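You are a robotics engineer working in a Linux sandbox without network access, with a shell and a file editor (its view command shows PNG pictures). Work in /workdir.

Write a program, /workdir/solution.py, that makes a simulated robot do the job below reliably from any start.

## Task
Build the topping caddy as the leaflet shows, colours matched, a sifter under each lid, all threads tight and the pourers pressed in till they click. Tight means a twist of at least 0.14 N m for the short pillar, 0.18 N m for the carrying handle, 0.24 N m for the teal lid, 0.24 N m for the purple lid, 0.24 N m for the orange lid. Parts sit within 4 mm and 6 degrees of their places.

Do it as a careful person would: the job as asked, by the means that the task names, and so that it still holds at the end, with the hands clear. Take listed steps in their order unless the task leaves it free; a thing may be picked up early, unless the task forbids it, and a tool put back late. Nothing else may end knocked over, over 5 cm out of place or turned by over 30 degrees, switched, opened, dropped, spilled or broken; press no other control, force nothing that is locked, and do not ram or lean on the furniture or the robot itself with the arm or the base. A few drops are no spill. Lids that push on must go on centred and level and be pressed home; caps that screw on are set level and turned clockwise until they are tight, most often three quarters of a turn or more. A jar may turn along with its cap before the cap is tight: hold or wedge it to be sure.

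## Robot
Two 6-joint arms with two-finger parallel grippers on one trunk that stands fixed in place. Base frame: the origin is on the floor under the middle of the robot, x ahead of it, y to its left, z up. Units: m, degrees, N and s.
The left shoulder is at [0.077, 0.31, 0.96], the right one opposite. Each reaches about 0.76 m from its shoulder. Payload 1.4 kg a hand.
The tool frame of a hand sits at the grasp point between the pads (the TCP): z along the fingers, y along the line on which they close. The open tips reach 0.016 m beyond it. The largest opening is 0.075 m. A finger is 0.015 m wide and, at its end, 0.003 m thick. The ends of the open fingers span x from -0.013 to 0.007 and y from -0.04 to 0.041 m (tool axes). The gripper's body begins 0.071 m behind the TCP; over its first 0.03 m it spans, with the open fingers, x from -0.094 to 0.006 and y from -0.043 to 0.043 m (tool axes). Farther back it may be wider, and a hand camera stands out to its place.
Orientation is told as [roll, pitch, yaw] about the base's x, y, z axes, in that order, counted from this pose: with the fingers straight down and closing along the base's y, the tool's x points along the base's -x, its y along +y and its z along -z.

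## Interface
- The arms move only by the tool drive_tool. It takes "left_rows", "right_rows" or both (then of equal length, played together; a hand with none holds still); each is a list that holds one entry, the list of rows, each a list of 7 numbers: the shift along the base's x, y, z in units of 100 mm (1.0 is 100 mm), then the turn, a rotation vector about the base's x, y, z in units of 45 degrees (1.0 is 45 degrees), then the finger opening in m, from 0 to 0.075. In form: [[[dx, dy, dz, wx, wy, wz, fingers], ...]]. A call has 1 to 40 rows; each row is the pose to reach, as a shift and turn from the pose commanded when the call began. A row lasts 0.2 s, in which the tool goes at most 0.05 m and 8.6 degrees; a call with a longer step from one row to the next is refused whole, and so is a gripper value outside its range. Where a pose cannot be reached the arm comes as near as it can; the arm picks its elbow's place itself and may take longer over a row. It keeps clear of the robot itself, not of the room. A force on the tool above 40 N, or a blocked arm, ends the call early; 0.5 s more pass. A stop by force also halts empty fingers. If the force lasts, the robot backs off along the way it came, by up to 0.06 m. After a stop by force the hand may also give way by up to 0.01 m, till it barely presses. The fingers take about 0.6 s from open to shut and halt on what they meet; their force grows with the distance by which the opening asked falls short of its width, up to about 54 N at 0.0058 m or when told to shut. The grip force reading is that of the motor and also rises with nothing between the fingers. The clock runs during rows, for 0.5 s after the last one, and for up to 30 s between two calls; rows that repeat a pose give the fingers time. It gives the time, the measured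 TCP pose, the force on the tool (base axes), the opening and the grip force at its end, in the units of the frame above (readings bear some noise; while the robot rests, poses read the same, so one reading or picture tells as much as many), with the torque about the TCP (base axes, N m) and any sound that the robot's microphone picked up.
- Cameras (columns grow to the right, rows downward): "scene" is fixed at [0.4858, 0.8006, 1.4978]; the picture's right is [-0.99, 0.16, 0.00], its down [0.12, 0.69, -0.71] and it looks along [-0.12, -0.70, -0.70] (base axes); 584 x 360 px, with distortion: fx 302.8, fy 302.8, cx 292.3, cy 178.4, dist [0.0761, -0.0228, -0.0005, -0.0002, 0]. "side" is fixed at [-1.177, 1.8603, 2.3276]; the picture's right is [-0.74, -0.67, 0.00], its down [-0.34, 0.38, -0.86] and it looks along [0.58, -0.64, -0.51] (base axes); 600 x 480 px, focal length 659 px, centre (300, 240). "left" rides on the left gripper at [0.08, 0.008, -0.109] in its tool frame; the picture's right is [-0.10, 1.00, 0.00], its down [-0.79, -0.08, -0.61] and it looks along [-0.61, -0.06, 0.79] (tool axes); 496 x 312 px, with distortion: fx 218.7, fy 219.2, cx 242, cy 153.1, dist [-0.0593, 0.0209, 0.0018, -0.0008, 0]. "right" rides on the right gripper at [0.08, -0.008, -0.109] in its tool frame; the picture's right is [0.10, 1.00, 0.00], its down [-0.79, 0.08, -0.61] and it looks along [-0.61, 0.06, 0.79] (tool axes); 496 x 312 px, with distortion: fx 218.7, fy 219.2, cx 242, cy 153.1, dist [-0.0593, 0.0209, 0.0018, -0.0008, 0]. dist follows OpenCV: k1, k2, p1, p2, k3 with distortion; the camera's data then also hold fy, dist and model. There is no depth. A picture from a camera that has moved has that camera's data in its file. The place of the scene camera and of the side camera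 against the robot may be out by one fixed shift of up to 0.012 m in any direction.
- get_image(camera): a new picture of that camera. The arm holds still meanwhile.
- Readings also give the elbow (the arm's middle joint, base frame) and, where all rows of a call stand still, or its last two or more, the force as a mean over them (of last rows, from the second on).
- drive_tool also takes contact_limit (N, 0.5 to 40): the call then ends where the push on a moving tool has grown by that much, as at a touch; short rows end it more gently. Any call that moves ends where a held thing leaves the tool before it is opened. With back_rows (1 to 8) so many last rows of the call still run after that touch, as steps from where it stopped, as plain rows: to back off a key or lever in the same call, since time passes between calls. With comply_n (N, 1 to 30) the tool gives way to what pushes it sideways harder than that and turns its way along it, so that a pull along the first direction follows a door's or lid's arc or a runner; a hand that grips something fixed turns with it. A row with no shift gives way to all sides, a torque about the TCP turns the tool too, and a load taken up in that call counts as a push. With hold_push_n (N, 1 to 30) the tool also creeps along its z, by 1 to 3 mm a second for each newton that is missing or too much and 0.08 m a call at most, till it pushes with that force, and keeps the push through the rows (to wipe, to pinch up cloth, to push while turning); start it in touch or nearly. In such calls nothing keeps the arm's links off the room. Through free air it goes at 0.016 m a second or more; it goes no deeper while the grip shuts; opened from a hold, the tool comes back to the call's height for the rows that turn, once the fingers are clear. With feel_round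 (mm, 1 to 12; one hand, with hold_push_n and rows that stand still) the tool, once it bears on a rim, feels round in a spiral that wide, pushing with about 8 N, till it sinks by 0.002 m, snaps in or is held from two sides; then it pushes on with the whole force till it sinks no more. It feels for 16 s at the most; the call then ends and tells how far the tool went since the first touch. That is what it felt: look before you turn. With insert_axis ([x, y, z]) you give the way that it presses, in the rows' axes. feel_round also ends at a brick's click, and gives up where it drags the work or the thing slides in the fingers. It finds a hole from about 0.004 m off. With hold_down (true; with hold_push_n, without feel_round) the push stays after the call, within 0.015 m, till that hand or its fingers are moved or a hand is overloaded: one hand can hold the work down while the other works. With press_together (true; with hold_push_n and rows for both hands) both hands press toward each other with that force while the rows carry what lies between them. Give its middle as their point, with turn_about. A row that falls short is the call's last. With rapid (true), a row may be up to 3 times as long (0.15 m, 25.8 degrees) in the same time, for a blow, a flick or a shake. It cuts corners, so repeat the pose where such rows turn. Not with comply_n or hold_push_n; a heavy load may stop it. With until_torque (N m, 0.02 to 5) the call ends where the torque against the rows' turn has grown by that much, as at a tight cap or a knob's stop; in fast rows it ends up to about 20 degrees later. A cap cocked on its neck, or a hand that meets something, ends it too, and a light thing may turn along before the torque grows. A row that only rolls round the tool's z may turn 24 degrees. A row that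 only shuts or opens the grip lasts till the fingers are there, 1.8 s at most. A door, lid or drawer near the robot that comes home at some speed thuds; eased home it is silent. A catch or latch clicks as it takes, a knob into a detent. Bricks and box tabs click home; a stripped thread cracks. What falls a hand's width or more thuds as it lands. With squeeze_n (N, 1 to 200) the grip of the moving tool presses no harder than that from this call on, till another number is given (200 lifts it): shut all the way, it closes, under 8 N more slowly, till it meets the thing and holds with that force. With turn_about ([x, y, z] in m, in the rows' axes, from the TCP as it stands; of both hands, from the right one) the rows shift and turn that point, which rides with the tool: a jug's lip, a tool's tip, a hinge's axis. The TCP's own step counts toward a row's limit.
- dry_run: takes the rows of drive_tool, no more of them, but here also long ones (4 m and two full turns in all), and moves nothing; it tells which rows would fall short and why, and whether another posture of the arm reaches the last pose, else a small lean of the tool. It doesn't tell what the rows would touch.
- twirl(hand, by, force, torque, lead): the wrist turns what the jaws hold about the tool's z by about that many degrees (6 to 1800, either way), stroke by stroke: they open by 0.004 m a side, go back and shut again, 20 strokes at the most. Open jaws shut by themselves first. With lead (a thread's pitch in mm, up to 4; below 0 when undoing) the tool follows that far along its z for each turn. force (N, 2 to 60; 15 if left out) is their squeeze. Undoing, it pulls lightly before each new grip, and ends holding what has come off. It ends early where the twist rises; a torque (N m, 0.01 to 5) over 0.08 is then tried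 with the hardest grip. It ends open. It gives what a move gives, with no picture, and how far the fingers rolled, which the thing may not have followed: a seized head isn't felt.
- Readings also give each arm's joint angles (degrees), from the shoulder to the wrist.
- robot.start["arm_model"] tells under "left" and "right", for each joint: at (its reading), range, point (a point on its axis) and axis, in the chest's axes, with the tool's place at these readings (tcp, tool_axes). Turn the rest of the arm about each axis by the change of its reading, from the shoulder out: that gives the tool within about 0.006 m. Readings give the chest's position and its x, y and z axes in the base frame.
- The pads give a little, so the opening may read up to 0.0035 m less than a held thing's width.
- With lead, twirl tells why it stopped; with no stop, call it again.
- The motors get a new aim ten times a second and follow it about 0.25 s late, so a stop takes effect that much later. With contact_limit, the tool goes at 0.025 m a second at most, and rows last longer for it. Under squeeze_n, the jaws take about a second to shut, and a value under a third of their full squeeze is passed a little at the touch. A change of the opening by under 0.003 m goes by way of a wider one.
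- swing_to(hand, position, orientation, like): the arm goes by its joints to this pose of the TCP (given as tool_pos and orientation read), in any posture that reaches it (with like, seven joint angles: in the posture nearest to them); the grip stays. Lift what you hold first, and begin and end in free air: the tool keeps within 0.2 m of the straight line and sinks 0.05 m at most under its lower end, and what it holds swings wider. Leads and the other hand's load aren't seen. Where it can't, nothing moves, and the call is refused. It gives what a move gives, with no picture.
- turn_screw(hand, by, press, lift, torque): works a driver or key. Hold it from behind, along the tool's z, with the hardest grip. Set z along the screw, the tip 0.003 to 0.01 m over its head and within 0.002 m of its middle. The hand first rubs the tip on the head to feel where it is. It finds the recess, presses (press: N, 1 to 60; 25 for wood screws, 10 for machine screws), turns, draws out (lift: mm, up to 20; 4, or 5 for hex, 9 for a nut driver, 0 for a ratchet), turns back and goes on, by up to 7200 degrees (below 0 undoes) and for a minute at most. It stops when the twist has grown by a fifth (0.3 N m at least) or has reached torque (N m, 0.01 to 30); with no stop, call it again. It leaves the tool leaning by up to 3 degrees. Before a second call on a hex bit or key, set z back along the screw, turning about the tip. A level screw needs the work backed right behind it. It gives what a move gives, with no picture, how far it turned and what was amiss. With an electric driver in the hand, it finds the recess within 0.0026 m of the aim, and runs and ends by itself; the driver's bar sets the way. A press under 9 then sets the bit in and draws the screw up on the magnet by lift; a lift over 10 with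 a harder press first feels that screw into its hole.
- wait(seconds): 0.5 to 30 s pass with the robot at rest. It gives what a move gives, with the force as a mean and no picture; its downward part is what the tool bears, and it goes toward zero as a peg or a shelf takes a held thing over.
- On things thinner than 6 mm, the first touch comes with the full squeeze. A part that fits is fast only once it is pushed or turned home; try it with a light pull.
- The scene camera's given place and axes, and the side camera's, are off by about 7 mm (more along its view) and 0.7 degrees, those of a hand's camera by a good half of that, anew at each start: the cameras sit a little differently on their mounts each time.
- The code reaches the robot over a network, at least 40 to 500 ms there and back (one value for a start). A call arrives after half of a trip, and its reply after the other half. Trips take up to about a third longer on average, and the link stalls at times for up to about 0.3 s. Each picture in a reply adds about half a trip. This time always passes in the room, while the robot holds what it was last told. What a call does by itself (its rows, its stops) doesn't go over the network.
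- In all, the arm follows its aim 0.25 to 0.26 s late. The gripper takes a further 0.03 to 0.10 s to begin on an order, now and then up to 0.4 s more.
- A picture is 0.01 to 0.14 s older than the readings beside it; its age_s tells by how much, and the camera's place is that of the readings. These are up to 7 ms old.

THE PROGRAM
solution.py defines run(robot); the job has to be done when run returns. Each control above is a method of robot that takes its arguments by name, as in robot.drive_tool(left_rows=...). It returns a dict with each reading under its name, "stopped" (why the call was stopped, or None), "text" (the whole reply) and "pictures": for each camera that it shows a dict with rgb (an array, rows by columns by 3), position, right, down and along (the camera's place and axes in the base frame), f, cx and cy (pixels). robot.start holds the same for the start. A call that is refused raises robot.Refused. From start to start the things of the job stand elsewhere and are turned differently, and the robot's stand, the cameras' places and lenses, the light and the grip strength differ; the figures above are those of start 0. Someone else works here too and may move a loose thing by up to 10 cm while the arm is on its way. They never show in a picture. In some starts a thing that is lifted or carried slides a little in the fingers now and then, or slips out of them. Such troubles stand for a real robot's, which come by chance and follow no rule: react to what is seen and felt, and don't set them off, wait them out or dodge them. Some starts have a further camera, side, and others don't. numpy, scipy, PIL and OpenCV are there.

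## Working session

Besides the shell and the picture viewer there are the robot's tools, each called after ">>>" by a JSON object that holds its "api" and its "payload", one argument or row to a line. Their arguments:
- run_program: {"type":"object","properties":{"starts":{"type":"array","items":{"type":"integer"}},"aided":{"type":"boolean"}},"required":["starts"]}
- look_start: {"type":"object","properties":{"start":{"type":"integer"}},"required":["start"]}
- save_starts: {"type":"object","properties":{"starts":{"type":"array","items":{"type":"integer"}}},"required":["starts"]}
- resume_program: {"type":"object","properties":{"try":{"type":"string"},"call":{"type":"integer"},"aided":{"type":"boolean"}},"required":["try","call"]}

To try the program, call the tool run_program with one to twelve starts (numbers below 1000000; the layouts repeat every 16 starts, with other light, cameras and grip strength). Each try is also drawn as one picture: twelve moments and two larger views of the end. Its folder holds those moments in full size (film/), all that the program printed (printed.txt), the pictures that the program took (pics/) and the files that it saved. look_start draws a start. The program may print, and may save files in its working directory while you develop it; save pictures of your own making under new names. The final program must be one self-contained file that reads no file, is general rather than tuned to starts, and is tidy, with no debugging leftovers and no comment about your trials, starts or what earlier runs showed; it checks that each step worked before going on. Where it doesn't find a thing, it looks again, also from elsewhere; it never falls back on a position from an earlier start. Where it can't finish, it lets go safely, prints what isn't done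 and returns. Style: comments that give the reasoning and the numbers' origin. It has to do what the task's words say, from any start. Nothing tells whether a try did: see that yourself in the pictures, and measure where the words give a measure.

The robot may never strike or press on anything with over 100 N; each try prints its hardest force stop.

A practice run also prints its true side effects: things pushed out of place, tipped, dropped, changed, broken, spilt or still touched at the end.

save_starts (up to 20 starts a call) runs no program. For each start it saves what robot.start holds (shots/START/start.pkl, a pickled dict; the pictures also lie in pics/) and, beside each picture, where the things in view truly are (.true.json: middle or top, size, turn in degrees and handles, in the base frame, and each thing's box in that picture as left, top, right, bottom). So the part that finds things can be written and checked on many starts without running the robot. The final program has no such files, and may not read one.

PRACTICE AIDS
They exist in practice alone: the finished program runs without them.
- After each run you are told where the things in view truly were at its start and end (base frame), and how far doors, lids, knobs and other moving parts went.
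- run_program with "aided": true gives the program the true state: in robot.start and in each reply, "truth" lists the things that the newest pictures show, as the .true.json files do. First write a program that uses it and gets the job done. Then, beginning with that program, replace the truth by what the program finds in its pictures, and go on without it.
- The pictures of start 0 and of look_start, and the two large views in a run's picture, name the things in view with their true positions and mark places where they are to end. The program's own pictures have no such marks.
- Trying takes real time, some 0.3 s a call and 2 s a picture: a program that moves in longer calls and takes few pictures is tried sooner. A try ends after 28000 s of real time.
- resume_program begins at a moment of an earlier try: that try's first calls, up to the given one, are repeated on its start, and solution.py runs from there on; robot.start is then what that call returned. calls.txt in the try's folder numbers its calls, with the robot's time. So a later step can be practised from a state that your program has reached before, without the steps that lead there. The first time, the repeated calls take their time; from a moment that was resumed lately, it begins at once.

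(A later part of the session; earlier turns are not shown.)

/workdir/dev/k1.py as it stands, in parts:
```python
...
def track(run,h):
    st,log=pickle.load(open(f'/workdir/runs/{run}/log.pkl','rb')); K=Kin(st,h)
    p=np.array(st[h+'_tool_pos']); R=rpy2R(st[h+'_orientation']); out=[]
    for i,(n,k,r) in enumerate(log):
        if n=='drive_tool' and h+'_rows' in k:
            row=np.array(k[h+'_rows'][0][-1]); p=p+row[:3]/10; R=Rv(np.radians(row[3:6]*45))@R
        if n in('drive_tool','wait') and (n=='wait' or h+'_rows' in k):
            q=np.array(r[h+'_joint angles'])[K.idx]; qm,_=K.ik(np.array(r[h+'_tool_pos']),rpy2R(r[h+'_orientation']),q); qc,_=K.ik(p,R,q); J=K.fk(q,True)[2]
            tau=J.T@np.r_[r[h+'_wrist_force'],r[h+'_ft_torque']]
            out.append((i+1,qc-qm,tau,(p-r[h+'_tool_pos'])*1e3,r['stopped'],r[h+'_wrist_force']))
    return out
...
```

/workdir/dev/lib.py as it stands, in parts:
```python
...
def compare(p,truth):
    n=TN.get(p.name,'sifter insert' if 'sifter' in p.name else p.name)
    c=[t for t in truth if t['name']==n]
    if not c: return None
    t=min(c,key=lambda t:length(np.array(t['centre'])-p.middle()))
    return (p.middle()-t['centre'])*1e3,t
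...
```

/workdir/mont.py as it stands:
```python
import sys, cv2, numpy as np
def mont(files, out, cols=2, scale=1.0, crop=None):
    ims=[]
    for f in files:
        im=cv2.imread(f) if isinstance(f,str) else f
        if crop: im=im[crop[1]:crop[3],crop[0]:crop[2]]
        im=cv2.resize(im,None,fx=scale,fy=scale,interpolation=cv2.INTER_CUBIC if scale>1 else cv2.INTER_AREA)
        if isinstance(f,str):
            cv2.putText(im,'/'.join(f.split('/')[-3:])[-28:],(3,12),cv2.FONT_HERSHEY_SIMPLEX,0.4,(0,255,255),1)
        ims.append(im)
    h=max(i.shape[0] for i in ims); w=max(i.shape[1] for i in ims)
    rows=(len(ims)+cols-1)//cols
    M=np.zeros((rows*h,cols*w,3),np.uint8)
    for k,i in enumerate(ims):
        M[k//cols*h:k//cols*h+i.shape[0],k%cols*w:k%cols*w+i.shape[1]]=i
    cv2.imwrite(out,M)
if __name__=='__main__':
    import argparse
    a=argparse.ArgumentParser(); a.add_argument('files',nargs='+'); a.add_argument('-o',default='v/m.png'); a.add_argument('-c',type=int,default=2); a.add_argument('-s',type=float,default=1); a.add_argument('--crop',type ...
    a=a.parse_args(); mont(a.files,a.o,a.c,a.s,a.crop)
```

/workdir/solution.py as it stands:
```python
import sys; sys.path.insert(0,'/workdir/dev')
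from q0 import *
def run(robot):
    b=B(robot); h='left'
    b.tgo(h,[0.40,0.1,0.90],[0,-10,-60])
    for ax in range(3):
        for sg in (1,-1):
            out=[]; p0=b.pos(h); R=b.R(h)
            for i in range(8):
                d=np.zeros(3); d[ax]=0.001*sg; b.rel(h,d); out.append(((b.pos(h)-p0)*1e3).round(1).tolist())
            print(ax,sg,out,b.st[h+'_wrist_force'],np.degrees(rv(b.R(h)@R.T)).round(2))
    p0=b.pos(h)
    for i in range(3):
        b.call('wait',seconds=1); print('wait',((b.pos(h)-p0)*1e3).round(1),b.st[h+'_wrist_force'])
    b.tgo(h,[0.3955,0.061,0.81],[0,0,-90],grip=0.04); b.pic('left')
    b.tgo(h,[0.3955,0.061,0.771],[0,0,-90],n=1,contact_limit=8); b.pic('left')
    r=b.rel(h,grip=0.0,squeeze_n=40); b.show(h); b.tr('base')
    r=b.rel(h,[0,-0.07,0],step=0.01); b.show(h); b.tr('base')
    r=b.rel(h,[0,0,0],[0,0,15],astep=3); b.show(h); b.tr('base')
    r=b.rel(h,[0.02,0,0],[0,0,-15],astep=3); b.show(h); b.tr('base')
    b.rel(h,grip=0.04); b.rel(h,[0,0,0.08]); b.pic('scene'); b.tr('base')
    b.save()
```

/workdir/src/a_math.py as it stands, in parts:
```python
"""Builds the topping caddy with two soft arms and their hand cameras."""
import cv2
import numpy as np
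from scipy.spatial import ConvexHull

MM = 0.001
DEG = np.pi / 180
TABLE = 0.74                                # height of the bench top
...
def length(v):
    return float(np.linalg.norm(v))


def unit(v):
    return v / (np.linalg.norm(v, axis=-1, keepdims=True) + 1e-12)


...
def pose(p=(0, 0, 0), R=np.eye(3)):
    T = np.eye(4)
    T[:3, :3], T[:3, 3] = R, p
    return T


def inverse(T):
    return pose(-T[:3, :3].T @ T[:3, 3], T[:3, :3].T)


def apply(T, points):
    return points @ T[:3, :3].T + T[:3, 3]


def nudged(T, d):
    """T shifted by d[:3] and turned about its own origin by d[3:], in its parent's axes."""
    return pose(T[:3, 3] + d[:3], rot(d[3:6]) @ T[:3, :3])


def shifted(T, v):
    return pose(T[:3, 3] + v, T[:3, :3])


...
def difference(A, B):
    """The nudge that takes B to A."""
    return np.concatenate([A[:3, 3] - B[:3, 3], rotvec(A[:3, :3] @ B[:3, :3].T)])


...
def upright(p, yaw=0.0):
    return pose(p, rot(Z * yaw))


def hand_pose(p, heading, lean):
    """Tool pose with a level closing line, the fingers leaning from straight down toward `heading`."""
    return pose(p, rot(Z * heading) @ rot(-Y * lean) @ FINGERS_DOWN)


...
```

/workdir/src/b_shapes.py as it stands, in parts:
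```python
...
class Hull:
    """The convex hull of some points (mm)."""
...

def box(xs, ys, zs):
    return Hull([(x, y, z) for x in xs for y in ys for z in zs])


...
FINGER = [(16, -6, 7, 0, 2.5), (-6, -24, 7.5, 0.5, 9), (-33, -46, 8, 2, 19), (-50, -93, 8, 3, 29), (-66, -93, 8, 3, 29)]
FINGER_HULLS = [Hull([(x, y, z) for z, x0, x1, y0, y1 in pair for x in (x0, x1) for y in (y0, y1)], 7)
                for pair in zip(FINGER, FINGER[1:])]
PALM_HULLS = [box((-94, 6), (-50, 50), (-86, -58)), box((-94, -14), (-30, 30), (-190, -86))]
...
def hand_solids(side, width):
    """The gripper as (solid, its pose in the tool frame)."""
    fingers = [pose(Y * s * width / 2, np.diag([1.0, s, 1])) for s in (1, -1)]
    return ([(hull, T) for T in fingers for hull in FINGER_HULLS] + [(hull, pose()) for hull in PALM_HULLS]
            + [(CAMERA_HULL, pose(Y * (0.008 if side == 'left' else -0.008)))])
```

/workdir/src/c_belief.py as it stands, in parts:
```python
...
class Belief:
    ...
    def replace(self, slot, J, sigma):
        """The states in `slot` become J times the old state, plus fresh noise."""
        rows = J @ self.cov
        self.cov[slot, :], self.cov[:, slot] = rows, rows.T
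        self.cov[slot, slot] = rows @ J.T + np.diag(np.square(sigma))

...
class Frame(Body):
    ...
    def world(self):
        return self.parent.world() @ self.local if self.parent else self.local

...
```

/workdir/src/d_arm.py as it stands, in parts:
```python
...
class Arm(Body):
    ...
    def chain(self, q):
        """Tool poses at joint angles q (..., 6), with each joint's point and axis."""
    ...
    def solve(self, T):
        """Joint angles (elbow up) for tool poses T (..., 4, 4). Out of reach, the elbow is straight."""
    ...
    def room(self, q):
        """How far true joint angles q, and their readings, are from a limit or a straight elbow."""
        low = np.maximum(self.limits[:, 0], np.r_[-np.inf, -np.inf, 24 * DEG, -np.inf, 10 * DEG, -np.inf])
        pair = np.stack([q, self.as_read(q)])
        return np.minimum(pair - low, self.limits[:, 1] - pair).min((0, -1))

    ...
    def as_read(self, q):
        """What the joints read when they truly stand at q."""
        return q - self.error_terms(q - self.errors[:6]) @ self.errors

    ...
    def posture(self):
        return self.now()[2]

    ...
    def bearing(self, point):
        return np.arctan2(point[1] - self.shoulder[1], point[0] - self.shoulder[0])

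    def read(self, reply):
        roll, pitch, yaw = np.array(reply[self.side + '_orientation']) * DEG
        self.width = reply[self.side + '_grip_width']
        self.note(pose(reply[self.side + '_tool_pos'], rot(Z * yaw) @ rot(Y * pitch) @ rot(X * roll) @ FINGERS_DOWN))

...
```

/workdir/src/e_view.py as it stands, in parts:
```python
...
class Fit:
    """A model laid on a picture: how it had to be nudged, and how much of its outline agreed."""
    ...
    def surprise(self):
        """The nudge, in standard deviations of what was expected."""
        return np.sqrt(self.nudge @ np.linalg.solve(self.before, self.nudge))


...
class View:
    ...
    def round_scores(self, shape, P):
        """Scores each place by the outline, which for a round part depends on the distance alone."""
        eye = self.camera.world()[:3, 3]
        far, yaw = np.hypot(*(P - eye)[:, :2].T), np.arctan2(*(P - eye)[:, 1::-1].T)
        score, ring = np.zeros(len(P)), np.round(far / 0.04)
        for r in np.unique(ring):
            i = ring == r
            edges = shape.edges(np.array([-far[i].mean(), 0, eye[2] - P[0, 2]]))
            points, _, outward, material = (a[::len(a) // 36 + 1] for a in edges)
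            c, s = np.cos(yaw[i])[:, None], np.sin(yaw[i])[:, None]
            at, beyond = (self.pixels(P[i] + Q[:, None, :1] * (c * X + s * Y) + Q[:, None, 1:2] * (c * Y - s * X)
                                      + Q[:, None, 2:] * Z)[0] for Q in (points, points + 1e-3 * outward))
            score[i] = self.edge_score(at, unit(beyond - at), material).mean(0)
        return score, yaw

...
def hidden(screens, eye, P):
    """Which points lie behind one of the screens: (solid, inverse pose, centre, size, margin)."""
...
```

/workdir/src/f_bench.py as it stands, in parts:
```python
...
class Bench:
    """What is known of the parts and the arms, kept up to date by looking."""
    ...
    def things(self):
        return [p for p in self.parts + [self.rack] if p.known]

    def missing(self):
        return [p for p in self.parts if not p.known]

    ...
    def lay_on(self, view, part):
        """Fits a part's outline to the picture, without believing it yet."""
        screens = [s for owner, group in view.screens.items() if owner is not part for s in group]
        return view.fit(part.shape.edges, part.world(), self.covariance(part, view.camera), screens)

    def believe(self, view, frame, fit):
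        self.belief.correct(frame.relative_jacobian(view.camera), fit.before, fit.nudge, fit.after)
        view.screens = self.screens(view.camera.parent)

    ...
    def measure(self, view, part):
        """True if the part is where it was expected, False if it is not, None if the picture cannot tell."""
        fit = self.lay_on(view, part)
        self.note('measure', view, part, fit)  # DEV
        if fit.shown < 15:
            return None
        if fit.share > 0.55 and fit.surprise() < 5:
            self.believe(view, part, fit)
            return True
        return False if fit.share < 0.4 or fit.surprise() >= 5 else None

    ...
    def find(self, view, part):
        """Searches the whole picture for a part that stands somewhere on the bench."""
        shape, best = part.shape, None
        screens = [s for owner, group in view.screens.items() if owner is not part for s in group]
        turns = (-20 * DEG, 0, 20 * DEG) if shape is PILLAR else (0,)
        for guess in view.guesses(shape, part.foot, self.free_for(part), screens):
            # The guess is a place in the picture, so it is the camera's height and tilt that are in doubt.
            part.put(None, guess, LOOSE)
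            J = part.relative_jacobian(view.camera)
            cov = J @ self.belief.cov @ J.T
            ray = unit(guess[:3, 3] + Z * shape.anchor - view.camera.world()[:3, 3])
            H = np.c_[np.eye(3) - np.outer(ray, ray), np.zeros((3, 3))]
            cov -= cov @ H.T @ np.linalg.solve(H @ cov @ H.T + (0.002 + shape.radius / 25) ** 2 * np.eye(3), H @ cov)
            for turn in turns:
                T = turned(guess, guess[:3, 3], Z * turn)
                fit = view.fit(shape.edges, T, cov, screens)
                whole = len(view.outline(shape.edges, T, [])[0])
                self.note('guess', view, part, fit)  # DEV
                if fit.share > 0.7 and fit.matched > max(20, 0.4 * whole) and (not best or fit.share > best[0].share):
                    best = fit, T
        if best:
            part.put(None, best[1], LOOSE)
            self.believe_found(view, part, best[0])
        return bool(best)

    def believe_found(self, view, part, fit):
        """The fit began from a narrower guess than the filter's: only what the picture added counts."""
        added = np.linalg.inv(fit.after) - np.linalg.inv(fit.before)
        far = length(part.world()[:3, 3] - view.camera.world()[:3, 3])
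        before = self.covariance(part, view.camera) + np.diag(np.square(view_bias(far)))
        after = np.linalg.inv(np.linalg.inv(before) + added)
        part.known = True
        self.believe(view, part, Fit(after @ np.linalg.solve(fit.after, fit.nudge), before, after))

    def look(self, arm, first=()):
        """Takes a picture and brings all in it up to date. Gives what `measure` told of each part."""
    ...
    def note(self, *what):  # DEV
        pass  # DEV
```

View /workdir/v/a.png

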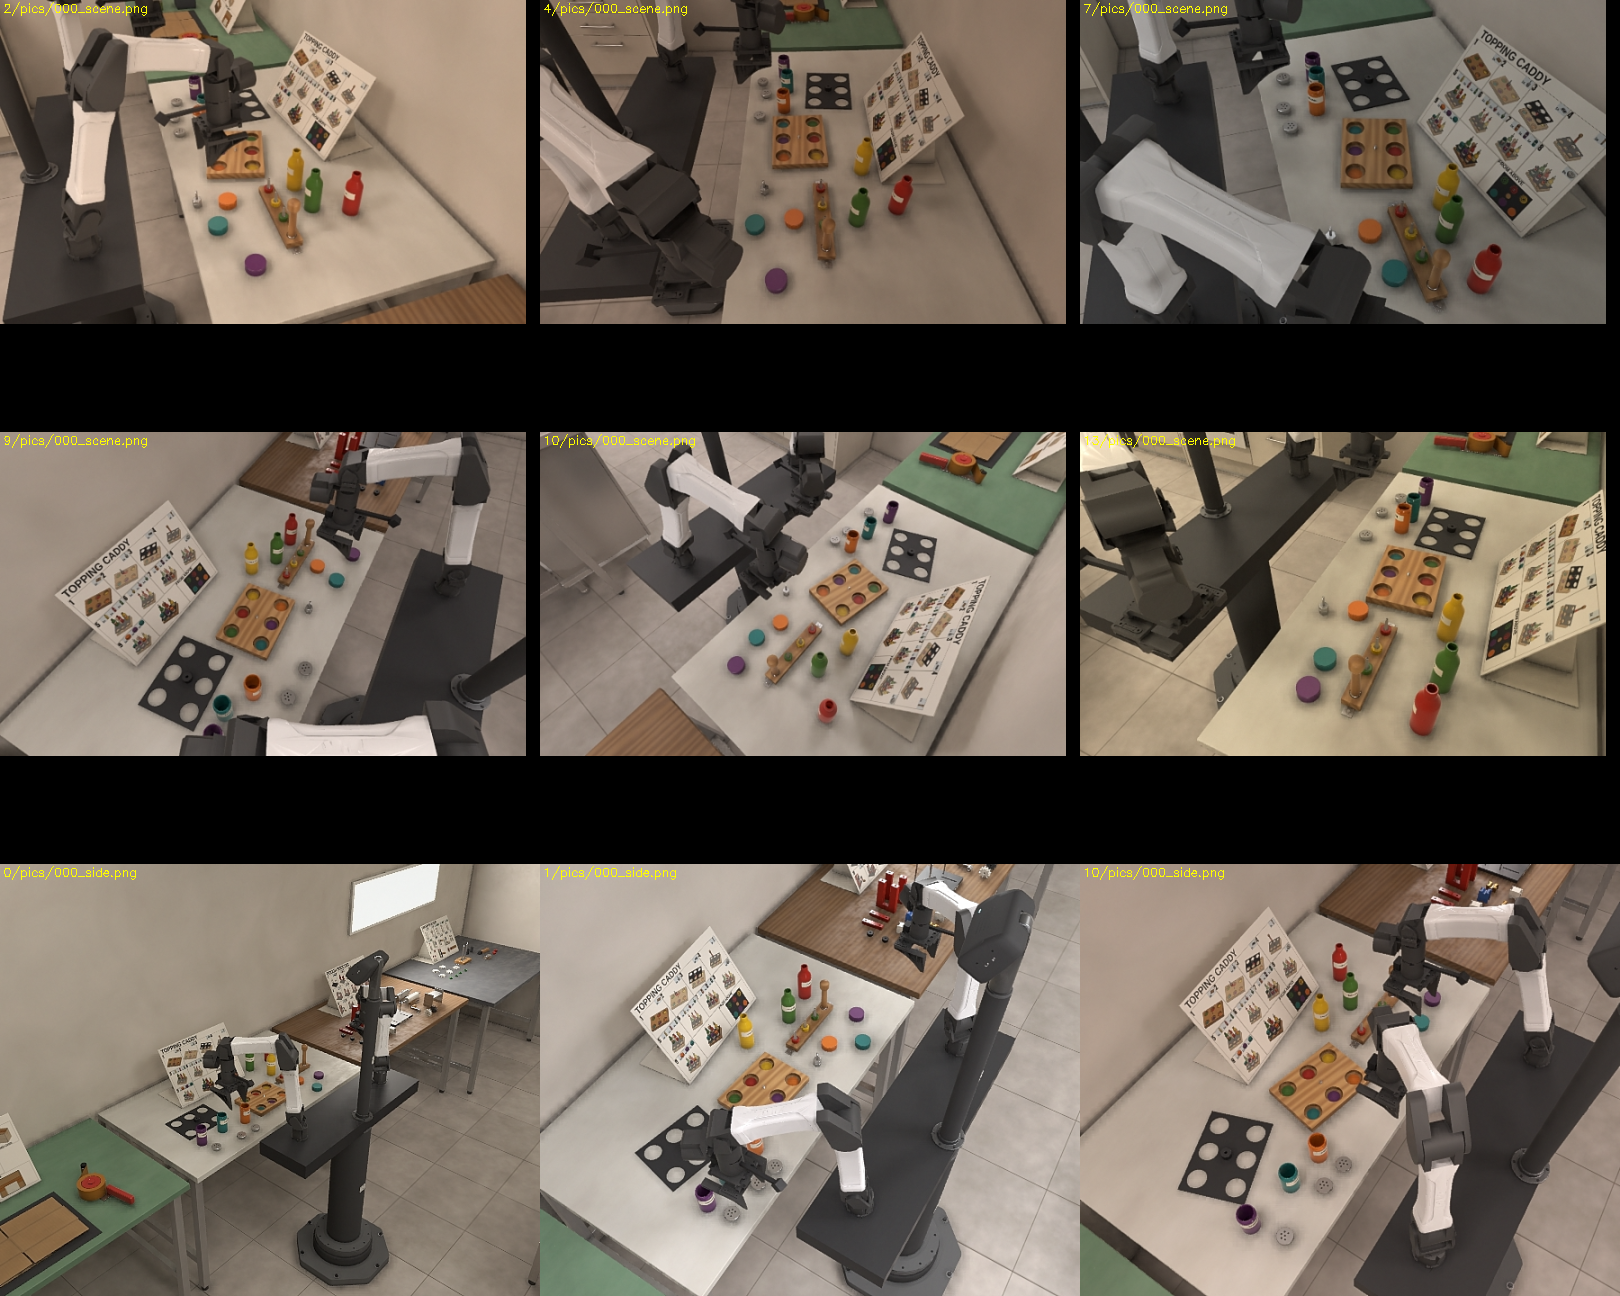

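```bash
cd /workdir; python3 - <<'E'
s=open('src/e_view.py').read()
s=s.replace('''            points, _, outward, material = (a[::len(a) // 36 + 1] for a in edges)
''','''            points, _, outward, material = (a[::len(a) // 36 + 1] for a in edges)
            if not len(points):
                continue
''')
open('src/e_view.py','w').write(s)
s=open('src/f_bench.py').read()
s=s.replace('''        fit = self.lay_on(view, part)
        self.note('measure', view, part, fit)  # DEV
''','''        fit = self.lay_on(view, part)
        if fit.share > 0.55 and fit.surprise() < 5 and length(fit.nudge[3:5]) > 1.5 * DEG:
            # The filter is linear: after a large step it must start again from where it has got to.
            self.believe(view, part, Fit(fit.nudge, fit.before, fit.before))
            fit = self.lay_on(view, part)
        self.note('measure', view, part, fit)  # DEV
''')
s=s.replace('''            self.believe_found(view, part, best[0])
''','''            self.believe_found(view, part, best[0])
            self.place_rack()
''').replace('''    def believe_found(''','''    def place_rack(self):
        """The rack is fixed, and runs under the four parts that stand in it."""
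        racked = [self.handle, *self.pourers.values()]
        if not self.rack.known and all(p.known for p in racked):
            P = np.array([p.world()[:3, 3] for p in racked])
            run = np.linalg.svd(P - P.mean(0))[2][0]
            self.rack.put(None, upright(np.r_[P.mean(0)[:2], TABLE], np.arctan2(run[1], run[0])), np.zeros(6))
            self.rack.known = True

    def believe_found(''')
open('src/f_bench.py','w').write(s)
E
cat > src/g_motion.py <<'E'


# -------------------------------------------------------------------- motion

MARGIN = 18 * MM            # kept on free moves: the arm trails its rows and cuts their corners
FAR = 40 * MM               # clearances beyond this are not worked out
SWEEP = np.array([0.5, 0.45, 0.4, 0.25, 0.2, 0.14])     # m that the hand moves per radian of each joint
LINKS = [(1, 2, 0.040), (2, 3, 0.038), (3, 4, 0.042)]   # from joint, to joint, half thickness
SHELF = box((-150, 150), (-500, 500), (700, 915))       # the arms stand on it
LEAFLET = Hull([(x, y, z) for y in (40, 600) for x, z in ((735, 740), (1000, 740), (885, 1040), (1000, 1040))], 100)


class Trouble(Exception):
    """A step did not go as it should."""


def ease(n):
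    """n fractions up to 1 that start and end gently."""
    t = np.arange(1, n + 1) / n
    return (t + t * t * (3 - 2 * t)) / 2


def between(A, B, fractions):
    d = difference(B, A)
    return np.array([nudged(A, d * t) for t in fractions])


class Mover(Bench):
    """Moves the arms by their true poses, round all that is known to be in the way."""

    def call(self, control, **arguments):
        reply = getattr(self.robot, control)(**arguments)
        for arm in self.arms:
            arm.read(reply)
        return reply

    def clearance(self, arm, q, width=None, ignore=(), load=None):
        """For postures q (n, 6), the least distance of arm, hand and load (part, pose in the hand) from all else."""
        T, joints, _ = arm.chain(np.asarray(q))
        groups = [apply(place, solid.skin) for solid, place in hand_solids(arm.side, arm.aim if width is None else width)]
        load = load or (arm.held and (arm.held, arm.held.local))
        groups = [(P, T) for P in groups + ([apply(load[1], load[0].shape.skin)] if load else [])]
        obstacles = [(p.shape, p.world()) for p in self.things()
                     if p not in ignore and p.parent is not arm and not (load and p is load[0])]
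        other = self.other(arm)
        if other not in ignore:
            obstacles += [(solid, other.world() @ place) for solid, place in hand_solids(other.side, other.width)]
        obstacles += [(SHELF, pose())] + [(LEAFLET, pose())] * (LEAFLET not in ignore)
        # As long as a part is not found, it may stand anywhere.
        floor = max([TABLE] + [p.foot + p.shape.height for p in self.missing()])
        least = np.full(len(T), FAR)
        centres = np.array([apply(place, solid.centre) for solid, place in obstacles])
        sizes = np.array([solid.size for solid, _ in obstacles])
        for k, (P, _) in enumerate(groups):
            if not (load and k == len(groups) - 1 and TABLE in ignore):
                least = np.minimum(least, (T[:, 2, :3] @ P.T).min(1) + T[:, 2, 3] - floor)
            middle = P.mean(0)
            reach = np.linalg.norm(P - middle, axis=1).max()
            near = np.linalg.norm((T[:, :3, :3] @ middle + T[:, :3, 3])[:, None] - centres, axis=2) - sizes - reach < FAR
            for j in np.flatnonzero(near.any(0)):
                solid, place = obstacles[j]
                i = np.flatnonzero(near[:, j])
                M = inverse(place) @ T[i]
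                i, M = (a[solid.distance(M[:, :3, :3] @ middle + M[:, :3, 3]) - reach < least[i]] for a in (i, M))
                if len(i):
                    Q = P @ M[:, :3, :3].transpose(0, 2, 1) + M[:, None, :3, 3]
                    least[i] = np.minimum(least[i], solid.distance(Q.reshape(-1, 3)).reshape(len(i), -1).min(1))
        balls, radii = link_balls(joints)
        for solid, place in obstacles[:-2]:
            gap = solid.distance(apply(inverse(place), balls.reshape(-1, 3))).reshape(len(T), -1) - radii
            least = np.minimum(least, gap.min(1))
        if other not in ignore:
            theirs = link_balls(other.chain(other.posture())[1])[0]
            mine = np.concatenate([balls, (T @ [-0.044, 0, -0.09, 1])[:, None, :3]], 1)
            least = np.minimum(least, np.linalg.norm(mine[:, :, None] - theirs, axis=3).min((1, 2)) - 0.11)
        return least

    def route(self, arm, goal, ignore=()):
        """Postures to pass on the way to `goal`: the shortest safe way over some raised and drawn-back ones."""
        ends = np.array([arm.posture(), goal])
        spare = np.minimum(self.clearance(arm, ends, ignore=ignore), MARGIN)
        stops = np.array([shifted(T, up * Z - back * unit((T[:3, 3] - arm.shoulder) * [1, 1, 0]))
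                          for T in arm.chain(np.vstack([ends, ends.mean(0)]))[0]
                          for up in (0, 0.03, 0.06, 0.1, 0.15, 0.21, 0.28) for back in (0, 0.04, 0.09, 0.16) if up or back])
        q = arm.solve(stops)
        q = np.vstack([ends, q[arm.room(q) > 2 * DEG]])
        cost = np.linalg.norm((q[:, None] - q) * SWEEP, axis=2)
        cost = cost + 0.02 * (cost > 0)
        checked = set()
        for _ in range(250):
            distance, before = dijkstra(cost, indices=1, return_predecessors=True)
            if np.isinf(distance[0]):
                break
            way = [0]
            while way[-1] != 1:
                way.append(before[way[-1]])
            for a, b in zip(way, way[1:]):
                if (a, b) not in checked:
                    n = int(cost[a, b] / 0.012) + 2
                    along = q[a] + np.linspace(0, 1, n)[:, None] * (q[b] - q[a])
                    # Near its ends a way may be as tight as they are.
                    gone = np.linalg.norm((along[:, None] - ends) * SWEEP, axis=2)
                    need = np.minimum(MARGIN, (spare - 1 * MM + 0.15 * gone).min(1))
                    tight = self.clearance(arm, along, ignore=ignore) < need
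                    if tight.any():
                        cost[a, b] = cost[b, a] = 0
                        for node, bad in ((a, tight[0]), (b, tight[-1])):
                            if bad:
                                cost[node], cost[:, node] = 0, 0
                        break
                    checked.add((a, b))
            else:
                return q[way]
        raise Trouble(f'no safe way for the {arm.side} arm')

    def drive(self, arm, postures, widths=None, **options):
        """Sends true postures as rows."""
        commands = arm.chain(arm.as_read(np.asarray(postures)) + arm.lag)[0]
        return self.send(arm, commands, widths, **options)

    def send(self, arm, commands, widths=None, **options):
        """Sends commanded poses as rows; a step too long for one row is split."""
        rows, last = [], arm.command
        for T, width in zip(commands, np.broadcast_to(arm.aim if widths is None else widths, len(commands))):
            d = difference(T, last)
            n = int(max(length(d[:3]) / 0.048, length(d[3:]) / (8.4 * DEG))) + 1
            rows += [(S, width) for S in between(last, T, np.arange(1, n + 1) / n)]
            last = T
        for i in range(0, len(rows), 40):
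            numbers = [[*(difference(T, arm.command) / np.repeat([0.1, 45 * DEG], 3)), width] for T, width in rows[i:i + 40]]
            reply = self.call('drive_tool', **{arm.side + '_rows': [np.round(numbers, 6).tolist()]}, **options)
            arm.command, arm.aim = rows[i:i + 40][-1]
            self.note('drive', arm, reply)  # DEV
            if reply['stopped']:
                arm.command = arm.reading
                break
        return reply

    def travel(self, arm, T, width=None, ignore=()):
        """A free move to the tool pose T."""
        goal = arm.solve(T)
        if arm.room(goal) < 0:
            raise Trouble(f'out of the {arm.side} arm\'s reach')
        if width is not None:
            arm.aim = width
        way = self.route(arm, goal, ignore)
        postures = []
        for a, b in zip(way, way[1:]):
            d = difference(*arm.chain(np.array([a, b]))[0])
            n = int(max(length(d[:3]) / 0.028, length(d[3:]) / (6 * DEG))) + 2
            postures += list(a + ease(n)[:, None] * (b - a))
        arm.lag = np.zeros(6)
        reply = self.drive(arm, postures + postures[-1:])
        if reply['stopped']:
            raise Trouble(f'the {arm.side} arm was stopped on its way: {reply["stopped"]}')

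    def vantage(self, arm, point, far=0.28, heading=0.0, elevation=55 * DEG, ignore=()):
        """A safe pose with a clear view of a point, as near as may be to the wishes. Headings count from the arm's own."""
        options, costs = [], []
        for d, turn, lean, angle in product((0.16, 0.2, 0.24, 0.28, 0.33, 0.39), np.arange(-75, 76, 15) * DEG,
                                            np.arange(-10, 61, 10) * DEG, (13 * DEG, 20 * DEG)):
            # The camera sees past the fingers from 2 to 30 degrees ahead of the tool's z.
            T = hand_pose(point, arm.bearing(point) + turn, lean)
            options.append(shifted(T, -T[:3, :3] @ (arm.mount[:3, 3] + d * np.array([-np.sin(angle), 0, np.cos(angle)]))))
            costs.append(((d - far) / 0.05) ** 2 + ((turn - heading) / 0.35) ** 2 + ((np.pi / 2 - lean - angle - elevation) / 0.2) ** 2)
        options = np.array(options)[np.argsort(costs)]
        q = arm.solve(options)
        options, q = (a[arm.room(q) > 4 * DEG] for a in (options, q))
        screens = [s for owner, group in self.screens(arm).items() if owner is not arm and owner not in ignore for s in group]
        for i in range(0, len(q), 20):
            for T, gap in zip(options[i:i + 20], self.clearance(arm, q[i:i + 20])):
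                if gap > MARGIN + 5 * MM and not hidden(screens, (T @ arm.mount)[:3, 3], point[None])[0]:
                    return T
        raise Trouble(f'the {arm.side} camera cannot get a view')

    def look_at(self, arm, point, *wishes, **more):
        self.travel(arm, self.vantage(arm, np.asarray(point), *wishes, **more))
        return self.look(arm)

    def park(self, arm):
        """Draws a hand back to its own side, above the bench's edge."""
        self.travel(arm, hand_pose([0.29, 0.40 * arm.sign, 0.97], 0.3 * arm.sign, 10 * DEG))


def link_balls(joints):
    """An arm's links as rows of balls: their centres (..., n, 3) and radii."""
    t = np.linspace(0, 1, 6)[:, None]
    return (np.concatenate([joints[..., a, None, :] * (1 - t) + joints[..., b, None, :] * t for a, b, _ in LINKS], -2),
            np.repeat([radius for _, _, radius in LINKS], len(t)))
E
sed -i 's/^import cv2$/from itertools import product\n\nimport cv2/; s/^from scipy.spatial import ConvexHull/from scipy.sparse.csgraph import dijkstra\nfrom scipy.spatial import ConvexHull/' src/a_math.py
sed -i 's/^SHELF = box((-150, 150), (-500, 500), (700, 915))  /SHELF = box((-150, 150), (-500, 500), (700, 915), 100)/' src/g_motion.py
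python3 - <<'E'
s=open('/workdir/src/b_shapes.py').read()
s=s.replace('''def box(xs, ys, zs):
    return Hull([(x, y, z) for x in xs for y in ys for z in zs])''','''def box(xs, ys, zs, step=14):
    return Hull([(x, y, z) for x in xs for y in ys for z in zs], step)''').replace("for y in (y0, y1)], 7)\n","for y in (y0, y1)], step)\n").replace("for pair in zip(FINGER, FINGER[1:])]","for *pair, step in zip(FINGER, FINGER[1:], (6, 9, 12, 14))]")
open('/workdir/src/b_shapes.py','w').write(s)
E
cat > dev/rec.py <<'E'
# development wrapper: records all calls, so that a try can be replayed offline
import pickle,time,copy
class Recorder:
    def __init__(s,robot): s._r=robot; s.start=robot.start; s.Refused=robot.Refused; s.log=[]; s.truth={}; s.take(robot.start)
    def take(s,r):
        if r.get('truth') is not None:
            s.latest=r['truth']
    def __getattr__(s,name):
        if name.startswith('_') or name=='latest': raise AttributeError(name)
        f=getattr(s._r,name)
        def g(**k):
            r=f(**k); s.log.append((name,k,r)); s.take(r); return r
        return g
    def save(s): pickle.dump((s.start,s.log),open('log.pkl','wb'))
E
cat > dev/mk.py <<'E'
# usage: mk.py experiment.py   -> solution.py runs dev/<experiment> on top of src
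import sys
open('/workdir/solution.py','w').write(f'''import sys; sys.path.insert(0,'/workdir/dev')
import lib, rec, traceback
exec(compile(open('/workdir/dev/{sys.argv[1]}').read(),'{sys.argv[1]}','exec'),lib.__dict__)
def run(robot):
    r=rec.Recorder(robot)
    try: lib.experiment(r)
    except Exception: traceback.print_exc(file=sys.stdout)
    finally: r.save()
''')
E
cat > dev/x1.py <<'E'
def experiment(r):
    import time
    b=Mover(r); t0=time.process_time()
    for arm in b.arms: b.park(arm)
    for arm in b.arms:
        c=np.array([0.5,0.05,0.76])
        todo=[(c,.33,0,55),(c,.26,35,50),(c,.26,-35,65),(c,.2,0,35),(c,.24,60,50),(c,.24,-60,45)]
        for x,y in ([(.40,.22),(.42,.42),(.6,.36)] if arm is b.left else [(.42,-.12),(.40,-.3),(.54,-.22),(.68,-.12),(.68,-.3)]):
            todo+=[(np.array([x,y,.77]),.27,h,e) for h,e in((-25,60),(25,42))]
        for p,far,h,e in todo:
            try: seen=b.look_at(arm,p,far,h*DEG,e*DEG)
            except Trouble as x: print(x)
        print(arm.side,[p.name for p in b.missing()],'cpu',time.process_time()-t0)
        b.park(arm)
    # close views, now that all is known
    for arm,ps in((b.left,[b.plate,*b.shakers.values(),*b.sifters,b.base]),(b.right,[b.pillar,b.handle,*b.pourers.values(),*b.cruets.values(),*b.lids.values(),b.base])):
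        for i,p in enumerate(ps):
            if p.known:
                try: b.look_at(arm,p.middle(),.16+p.shape.height/3,(-20,0,20)[i%3]*DEG,(30,50)[i%2]*DEG,ignore=[p])
                except Trouble as x: print(x)
        b.park(arm)
    print('cpu',time.process_time()-t0)
    for a in b.arms: print(a.errors/DEG)
E
cd dev; python3 mk.py x1.py; python3 - <<'E'
from lib import *
import time
st=pickle.load(open('/workdir/shots/2/start.pkl','rb'))
class F: start=st
b=Mover(F())
for arm in b.arms:
    t=time.time(); T=b.vantage(arm,np.array([.5,.05,.76]),.33); print(T,time.time()-t)
    t=time.time()
    try: print(b.route(arm,arm.solve(T))/DEG,time.time()-t)
    except Trouble as e: print(e)
    print(b.clearance(arm,[arm.posture()]), b.route(arm,arm.solve(hand_pose([0.29, 0.40 * arm.sign, 0.97], 0.3 * arm.sign, 10 * DEG)))/DEG)
E
```

```text
[[-0.817  0.494  0.297  0.438]
 [ 0.464  0.869 -0.169  0.076]
 [-0.342  0.    -0.94   0.961]
 [ 0.     0.     0.     1.   ]] 0.033826589584350586
[[-30.223   5.18   90.068  84.315  90.556 -30.025]
 [ 30.67   28.55   72.921  58.533  90.361   0.992]] 0.0066907405853271484
[0.04] [[-30.223   5.18   90.068  84.315  90.556 -30.025]
 [-23.135  -4.285 110.127  64.211  88.969  -5.857]]
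[[-0.735 -0.622  0.268  0.443]
 [-0.585  0.783  0.213  0.014]
 [-0.342  0.    -0.94   0.961]
 [ 0.     0.     0.     1.   ]] 0.033057212829589844
[[20.284 19.477 85.913 74.808 90.247 20.284]
 [39.425 45.591 45.054 69.358 90.319  0.876]] 0.005301952362060547
[0.04] [[ 20.284  19.477  85.913  74.808  90.247  20.284]
 [-23.175  -4.268 110.111  64.21   88.962  -5.896]]
```

>>> {"api": "run_program", "payload": {
  "starts": [0,3,7],
  "aided": true
}}

```text
start 0: the program ran to its end; ended at 221 s after 100 calls; force stops 0; side effects: none; picture: runs/006_start0/film.png
truly, at the start (base frame, m): caddy base middle [0.478, 0.062, 0.757], turned -89.0 degrees; guard plate middle [0.588, 0.402, 0.751], turned -92.0 degrees; green cruet middle [0.737, -0.113, 0.807], turned -141.0 degrees; red cruet middle [0.732, -0.255, 0.807], turned -139.0 degrees; yellow cruet middle [0.621, -0.153, 0.807], turned -144.0 degrees; teal shaker middle [0.45, 0.37, 0.784], turned -65.0 degrees; sifter insert middle [0.342, 0.268, 0.749], turned -85.0 degrees; purple shaker middle [0.449, 0.497, 0.784], turned -83.0 degrees; sifter insert middle [0.349, 0.351, 0.749], turned -70.0 degrees; orange shaker middle [0.423, 0.251, 0.784], turned -62.0 degrees; sifter insert middle [0.371, 0.483, 0.749], turned -46.0 degrees; short pillar middle [0.449, -0.102, 0.768], turned -113.0 degrees; carrying handle middle [0.535, -0.32, 0.813], turned -90.0 degrees; green pourer middle [0.535, -0.26, 0.776], turned -90.0 degrees; red pourer middle [0.535, -0.14, 0.776], turned -90.0 degrees; yellow pourer middle [0.535, -0.2, 0.776], turned -90.0 degrees
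truly, at the end (base frame, m): caddy base middle [0.478, 0.062, 0.757], turned -89.0 degrees; guard plate middle [0.588, 0.402, 0.751], turned -92.0 degrees; green cruet middle [0.737, -0.113, 0.807], turned -141.0 degrees; red cruet middle [0.732, -0.255, 0.807], turned -139.0 degrees; yellow cruet middle [0.621, -0.153, 0.807], turned -144.0 degrees; teal shaker middle [0.45, 0.37, 0.784], turned -65.0 degrees; sifter insert middle [0.342, 0.268, 0.749], turned -85.0 degrees; purple shaker middle [0.449, 0.497, 0.784], turned -83.0 degrees; sifter insert middle [0.349, 0.351, 0.749], turned -70.0 degrees; orange shaker middle [0.423, 0.251, 0.784], turned -62.0 degrees; sifter insert middle [0.371, 0.483, 0.749], turned -46.0 degrees; short pillar middle [0.449, -0.102, 0.768], turned -113.0 degrees; carrying handle middle [0.535, -0.32, 0.813], turned -90.0 degrees; green pourer middle [0.535, -0.26, 0.776], turned -90.0 degrees; red pourer middle [0.535, -0.14, 0.776], turned -90.0 degrees; yellow pourer middle [0.535, -0.2, 0.776], turned -90.0 degrees
left ['red cruet', 'sifter 3'] cpu 8.827602479
right [] cpu 12.736093363999998
the right camera cannot get a view
cpu 16.872995006
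[-2.027  0.078 -0.601  3.124  2.035  0.873  0.     0.034  0.075 -0.017 -0.143  0.    -0.014  0.012 -0.012 -0.008  0.021 -0.028]
[ 3.106 -1.165  0.268 -3.596  1.073 -2.824  0.     0.057 -0.066  0.224  0.322  0.    -0.005  0.013  0.002 -0.017  0.012 -0.007]

start 3: the program ran to its end; ended at 181 s after 94 calls; force stops 0; side effects: none; picture: runs/006_start3/film.png
truly, at the start (base frame, m): caddy base middle [0.544, 0.056, 0.757], turned -96.0 degrees; guard plate middle [0.605, 0.382, 0.751], turned -102.0 degrees; green cruet middle [0.719, -0.193, 0.807], turned -79.0 degrees; red cruet middle [0.686, -0.305, 0.807], turned -125.0 degrees; yellow cruet middle [0.641, -0.134, 0.807], turned -110.0 degrees; teal shaker middle [0.427, 0.346, 0.784], turned -64.0 degrees; sifter insert middle [0.381, 0.177, 0.749], turned -104.0 degrees; purple shaker middle [0.431, 0.43, 0.784], turned -56.0 degrees; sifter insert middle [0.353, 0.35, 0.749], turned -70.0 degrees; orange shaker middle [0.44, 0.252, 0.784], turned -34.0 degrees; sifter insert middle [0.352, 0.443, 0.749], turned -52.0 degrees; short pillar middle [0.363, -0.129, 0.768], turned -117.0 degrees; carrying handle middle [0.535, -0.32, 0.813], turned -90.0 degrees; green pourer middle [0.535, -0.26, 0.776], turned -90.0 degrees; red pourer middle [0.535, -0.14, 0.776], turned -90.0 degrees; yellow pourer middle [0.535, -0.2, 0.776], turned -90.0 degrees
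truly, at the end (base frame, m): caddy base middle [0.544, 0.056, 0.757], turned -96.0 degrees; guard plate middle [0.605, 0.382, 0.751], turned -102.0 degrees; green cruet middle [0.719, -0.193, 0.807], turned -79.0 degrees; red cruet middle [0.686, -0.305, 0.807], turned -125.0 degrees; yellow cruet middle [0.641, -0.134, 0.807], turned -110.0 degrees; teal shaker middle [0.427, 0.346, 0.784], turned -64.0 degrees; sifter insert middle [0.381, 0.177, 0.749], turned -104.0 degrees; purple shaker middle [0.431, 0.43, 0.784], turned -56.0 degrees; sifter insert middle [0.353, 0.35, 0.749], turned -70.0 degrees; orange shaker middle [0.44, 0.252, 0.784], turned -34.0 degrees; sifter insert middle [0.352, 0.443, 0.749], turned -52.0 degrees; short pillar middle [0.363, -0.129, 0.768], turned -117.0 degrees; carrying handle middle [0.535, -0.32, 0.813], turned -90.0 degrees; green pourer middle [0.535, -0.26, 0.776], turned -90.0 degrees; red pourer middle [0.535, -0.14, 0.776], turned -90.0 degrees; yellow pourer middle [0.535, -0.2, 0.776], turned -90.0 degrees
the left camera cannot get a view
the left camera cannot get a view
left ['sifter 2', 'sifter 3'] cpu 8.541874095
the right camera cannot get a view
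the right camera cannot get a view
right ['sifter 3'] cpu 14.365227344000001
cpu 18.667399535
[ 0.851 -0.691 -0.258 -1.808  1.348 -0.133  0.     0.07  -0.007  0.219  0.135 -0.     0.    -0.002  0.001  0.     0.001 -0.   ]
[-1.659 -1.269  1.435 -0.32  -2.104  1.792  0.     0.102 -0.216  0.135 -0.028 -0.    -0.003  0.     0.003 -0.001  0.008 -0.007]

start 7: the program ran to its end; ended at 156 s after 86 calls; force stops 0; side effects: none; picture: runs/006_start7/film.png
truly, at the start (base frame, m): caddy base middle [0.544, 0.068, 0.757], turned -107.0 degrees; guard plate middle [0.624, 0.365, 0.751], turned -88.0 degrees; green cruet middle [0.617, -0.211, 0.807], turned -108.0 degrees; red cruet middle [0.632, -0.334, 0.807], turned -95.0 degrees; yellow cruet middle [0.647, -0.129, 0.807], turned -108.0 degrees; teal shaker middle [0.458, 0.353, 0.784], turned -95.0 degrees; sifter insert middle [0.349, 0.22, 0.749], turned -73.0 degrees; purple shaker middle [0.463, 0.426, 0.784], turned -75.0 degrees; sifter insert middle [0.345, 0.304, 0.749], turned -67.0 degrees; orange shaker middle [0.438, 0.278, 0.784], turned -52.0 degrees; sifter insert middle [0.37, 0.443, 0.749], turned -28.0 degrees; short pillar middle [0.366, -0.156, 0.768], turned -59.0 degrees; carrying handle middle [0.535, -0.32, 0.813], turned -90.0 degrees; green pourer middle [0.535, -0.26, 0.776], turned -90.0 degrees; red pourer middle [0.535, -0.14, 0.776], turned -90.0 degrees; yellow pourer middle [0.535, -0.2, 0.776], turned -90.0 degrees
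truly, at the end (base frame, m): caddy base middle [0.544, 0.068, 0.757], turned -107.0 degrees; guard plate middle [0.624, 0.365, 0.751], turned -88.0 degrees; green cruet middle [0.617, -0.211, 0.807], turned -108.0 degrees; red cruet middle [0.632, -0.334, 0.807], turned -95.0 degrees; yellow cruet middle [0.647, -0.129, 0.807], turned -108.0 degrees; teal shaker middle [0.458, 0.353, 0.784], turned -95.0 degrees; sifter insert middle [0.349, 0.22, 0.749], turned -73.0 degrees; purple shaker middle [0.463, 0.426, 0.784], turned -75.0 degrees; sifter insert middle [0.345, 0.304, 0.749], turned -67.0 degrees; orange shaker middle [0.438, 0.278, 0.784], turned -52.0 degrees; sifter insert middle [0.37, 0.443, 0.749], turned -28.0 degrees; short pillar middle [0.366, -0.156, 0.768], turned -59.0 degrees; carrying handle middle [0.535, -0.32, 0.813], turned -90.0 degrees; green pourer middle [0.535, -0.26, 0.776], turned -90.0 degrees; red pourer middle [0.535, -0.14, 0.776], turned -90.0 degrees; yellow pourer middle [0.535, -0.2, 0.776], turned -90.0 degrees
left ['red cruet', 'green cruet', 'sifter 2', 'sifter 3'] cpu 7.445255058
the right camera cannot get a view
the right camera cannot get a view
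the right camera cannot get a view
the right camera cannot get a view
the right camera cannot get a view
the right camera cannot get a view
right ['sifter 2', 'sifter 3'] cpu 13.112888627
cpu 20.723074775
[-0.003 -0.921  0.169 -0.338 -0.464  0.511  0.     0.066  0.016  0.113  0.017 -0.    -0.001  0.001  0.002 -0.007  0.004  0.   ]
[-0.911 -1.055  0.73   0.627 -0.565  2.658  0.     0.058 -0.037  0.262  0.186 -0.    -0.001  0.002  0.003 -0.002  0.002 -0.001]
```

```bash
cd /workdir/dev; cat >> lib.py <<'E'
def loadrun(run):
    f=glob.glob(f'/workdir/runs/{run}*/log.pkl')[0]
    return pickle.load(open(f,'rb'))
def alltruth(st,log):
    out=[]
    for r in [st]+[x[2] for x in log]:
        for t in r.get('truth') or []:
            if not any(t['name']==o['name'] and np.allclose(t['centre'],o['centre'],atol=.003) for o in out): out.append(t)
    return out
class Fake:
    def get_image(s,camera): return s.next
def relook(run,note):
    st,log=loadrun(run); r=Fake(); r.start=st; b=Bench(r); b.note=lambda *a:note(b,*a)
    for i,(n,k,rep) in enumerate(log):
        if 'left_tool_pos' in rep:
            for a in b.arms: a.read(rep)
        if n=='get_image':
            r.next=rep; b.i=i; b.pic=rep['pictures'][k['camera']]; b.look(b.left if k['camera']=='left' else b.right)
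    return b,alltruth(st,log)
E
cat > t2.py <<'E'
from lib import *
from collections import defaultdict
S=defaultdict(list)
for run in sys.argv[1:]:
    def note(b,what,view,*a):
        if what=='measure' and a[1].shown>=15: S[a[0].shape.kind].append((a[1].share,a[1].surprise(),a[1].shown))
    b,T=relook(run,note)
    for p in b.parts:
        c=compare(p,T); print(p.name,c[0].round(1) if c and p.known else p.known,end='; ')
    print()
for k,v in S.items():
    v=np.array(v); print(k,len(v),'share',np.percentile(v[:,0],[10,50,90]),'surprise',np.percentile(v[:,1],[10,50,90,100]))
E
python3 t2.py 006_start0 006_start3 006_start7
```

```text
base [ 0.4 18.8  1.3]; plate [-14.4  24.5   0.2]; yellow cruet [11.4 24.7  0.1]; red cruet [16.7 28.9  0.4]; green cruet [11.  30.6 -0.4]; orange shaker [-8.5 16.7 -0.2]; purple shaker [-19.7  19.2  -0.3]; teal shaker [-13.6  18.8   0. ]; handle [17.7 20.6 -1.7]; orange lid True; purple lid True; teal lid True; yellow pourer [13.3 21.   0.7]; red pourer [10.6 21.4  0.3]; green pourer [16.1 20.7  0.4]; sifter 1 [ 381.3 -118.    -0. ]; sifter 2 [-23.7   4.7   0. ]; sifter 3 [-27.9  52.6  -0.1]; pillar [408.1 470.7   0.5]; 
base [ 6.4 -4.2  1.4]; plate [10.7 -3.8  0.2]; yellow cruet [ 4.1 -5.6 -0.1]; red cruet [ 2.4 -7.   0.4]; green cruet [ 4.7 -7.6 -0.2]; orange shaker [ 9.3 -1.3 -0.4]; purple shaker [11.  -0.9 -0.3]; teal shaker [10.6 -1.7 -0.2]; handle [ 0.6 -4.7 -1.5]; orange lid True; purple lid True; teal lid True; yellow pourer [ 3.1 -4.4  0.3]; red pourer [ 3.9 -4.2  0.2]; green pourer [ 2.3 -4.7  0.4]; sifter 1 [416.9 108.2  -0.2]; sifter 2 [ 8.4 -2.1  0.2]; sifter 3 [320.9 117.    0. ]; pillar [ 3.7 -1.2  0.5]; 
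base [-0.7 -3.8  1.3]; plate [  3.7 -80.8   0. ]; yellow cruet [-1.6 -4.5  0. ]; red cruet [-2.  -6.4  0.1]; green cruet [-1.4 -4.4  0.2]; orange shaker [ 1.4 -2.3 -0.5]; purple shaker [ 1.7 -2.3 -0.2]; teal shaker [ 0.8 -2.3  0. ]; handle [-3.6 -4.4 -0.8]; orange lid True; purple lid True; teal lid True; yellow pourer [-2.1 -4.   0.3]; red pourer [-1.8 -3.6 -0.1]; green pourer [-2.3 -4.2  0.1]; sifter 1 [ 399.7 -153.4    0.1]; sifter 2 [ 3.2 -9.5  0.1]; sifter 3 False; pillar [-3.5 -2.4  0.5]; 
base 77 share [0.798 0.962 0.986] surprise [ 0.744  1.352  5.319 12.707]
cruet 152 share [0.817 0.938 1.   ] surprise [0.768 1.546 2.807 5.334]
pourer 148 share [0.74  0.873 0.96 ] surprise [0.375 0.865 1.813 3.576]
lid 73 share [0.838 0.985 1.   ] surprise [0.505 1.433 4.083 5.892]
handle 35 share [0.649 0.879 0.96 ] surprise [0.879 1.858 3.161 4.639]
sifter 36 share [0.271 0.5   0.722] surprise [0.553 1.965 3.28  4.282]
plate 32 share [0.585 0.979 1.   ] surprise [0.855 1.307 2.765 3.844]
shaker 77 share [0.473 0.765 0.906] surprise [0.653 1.127 2.048 3.916]
pillar 19 share [0.323 0.756 0.861] surprise [0.6   1.15  1.943 3.692]
```

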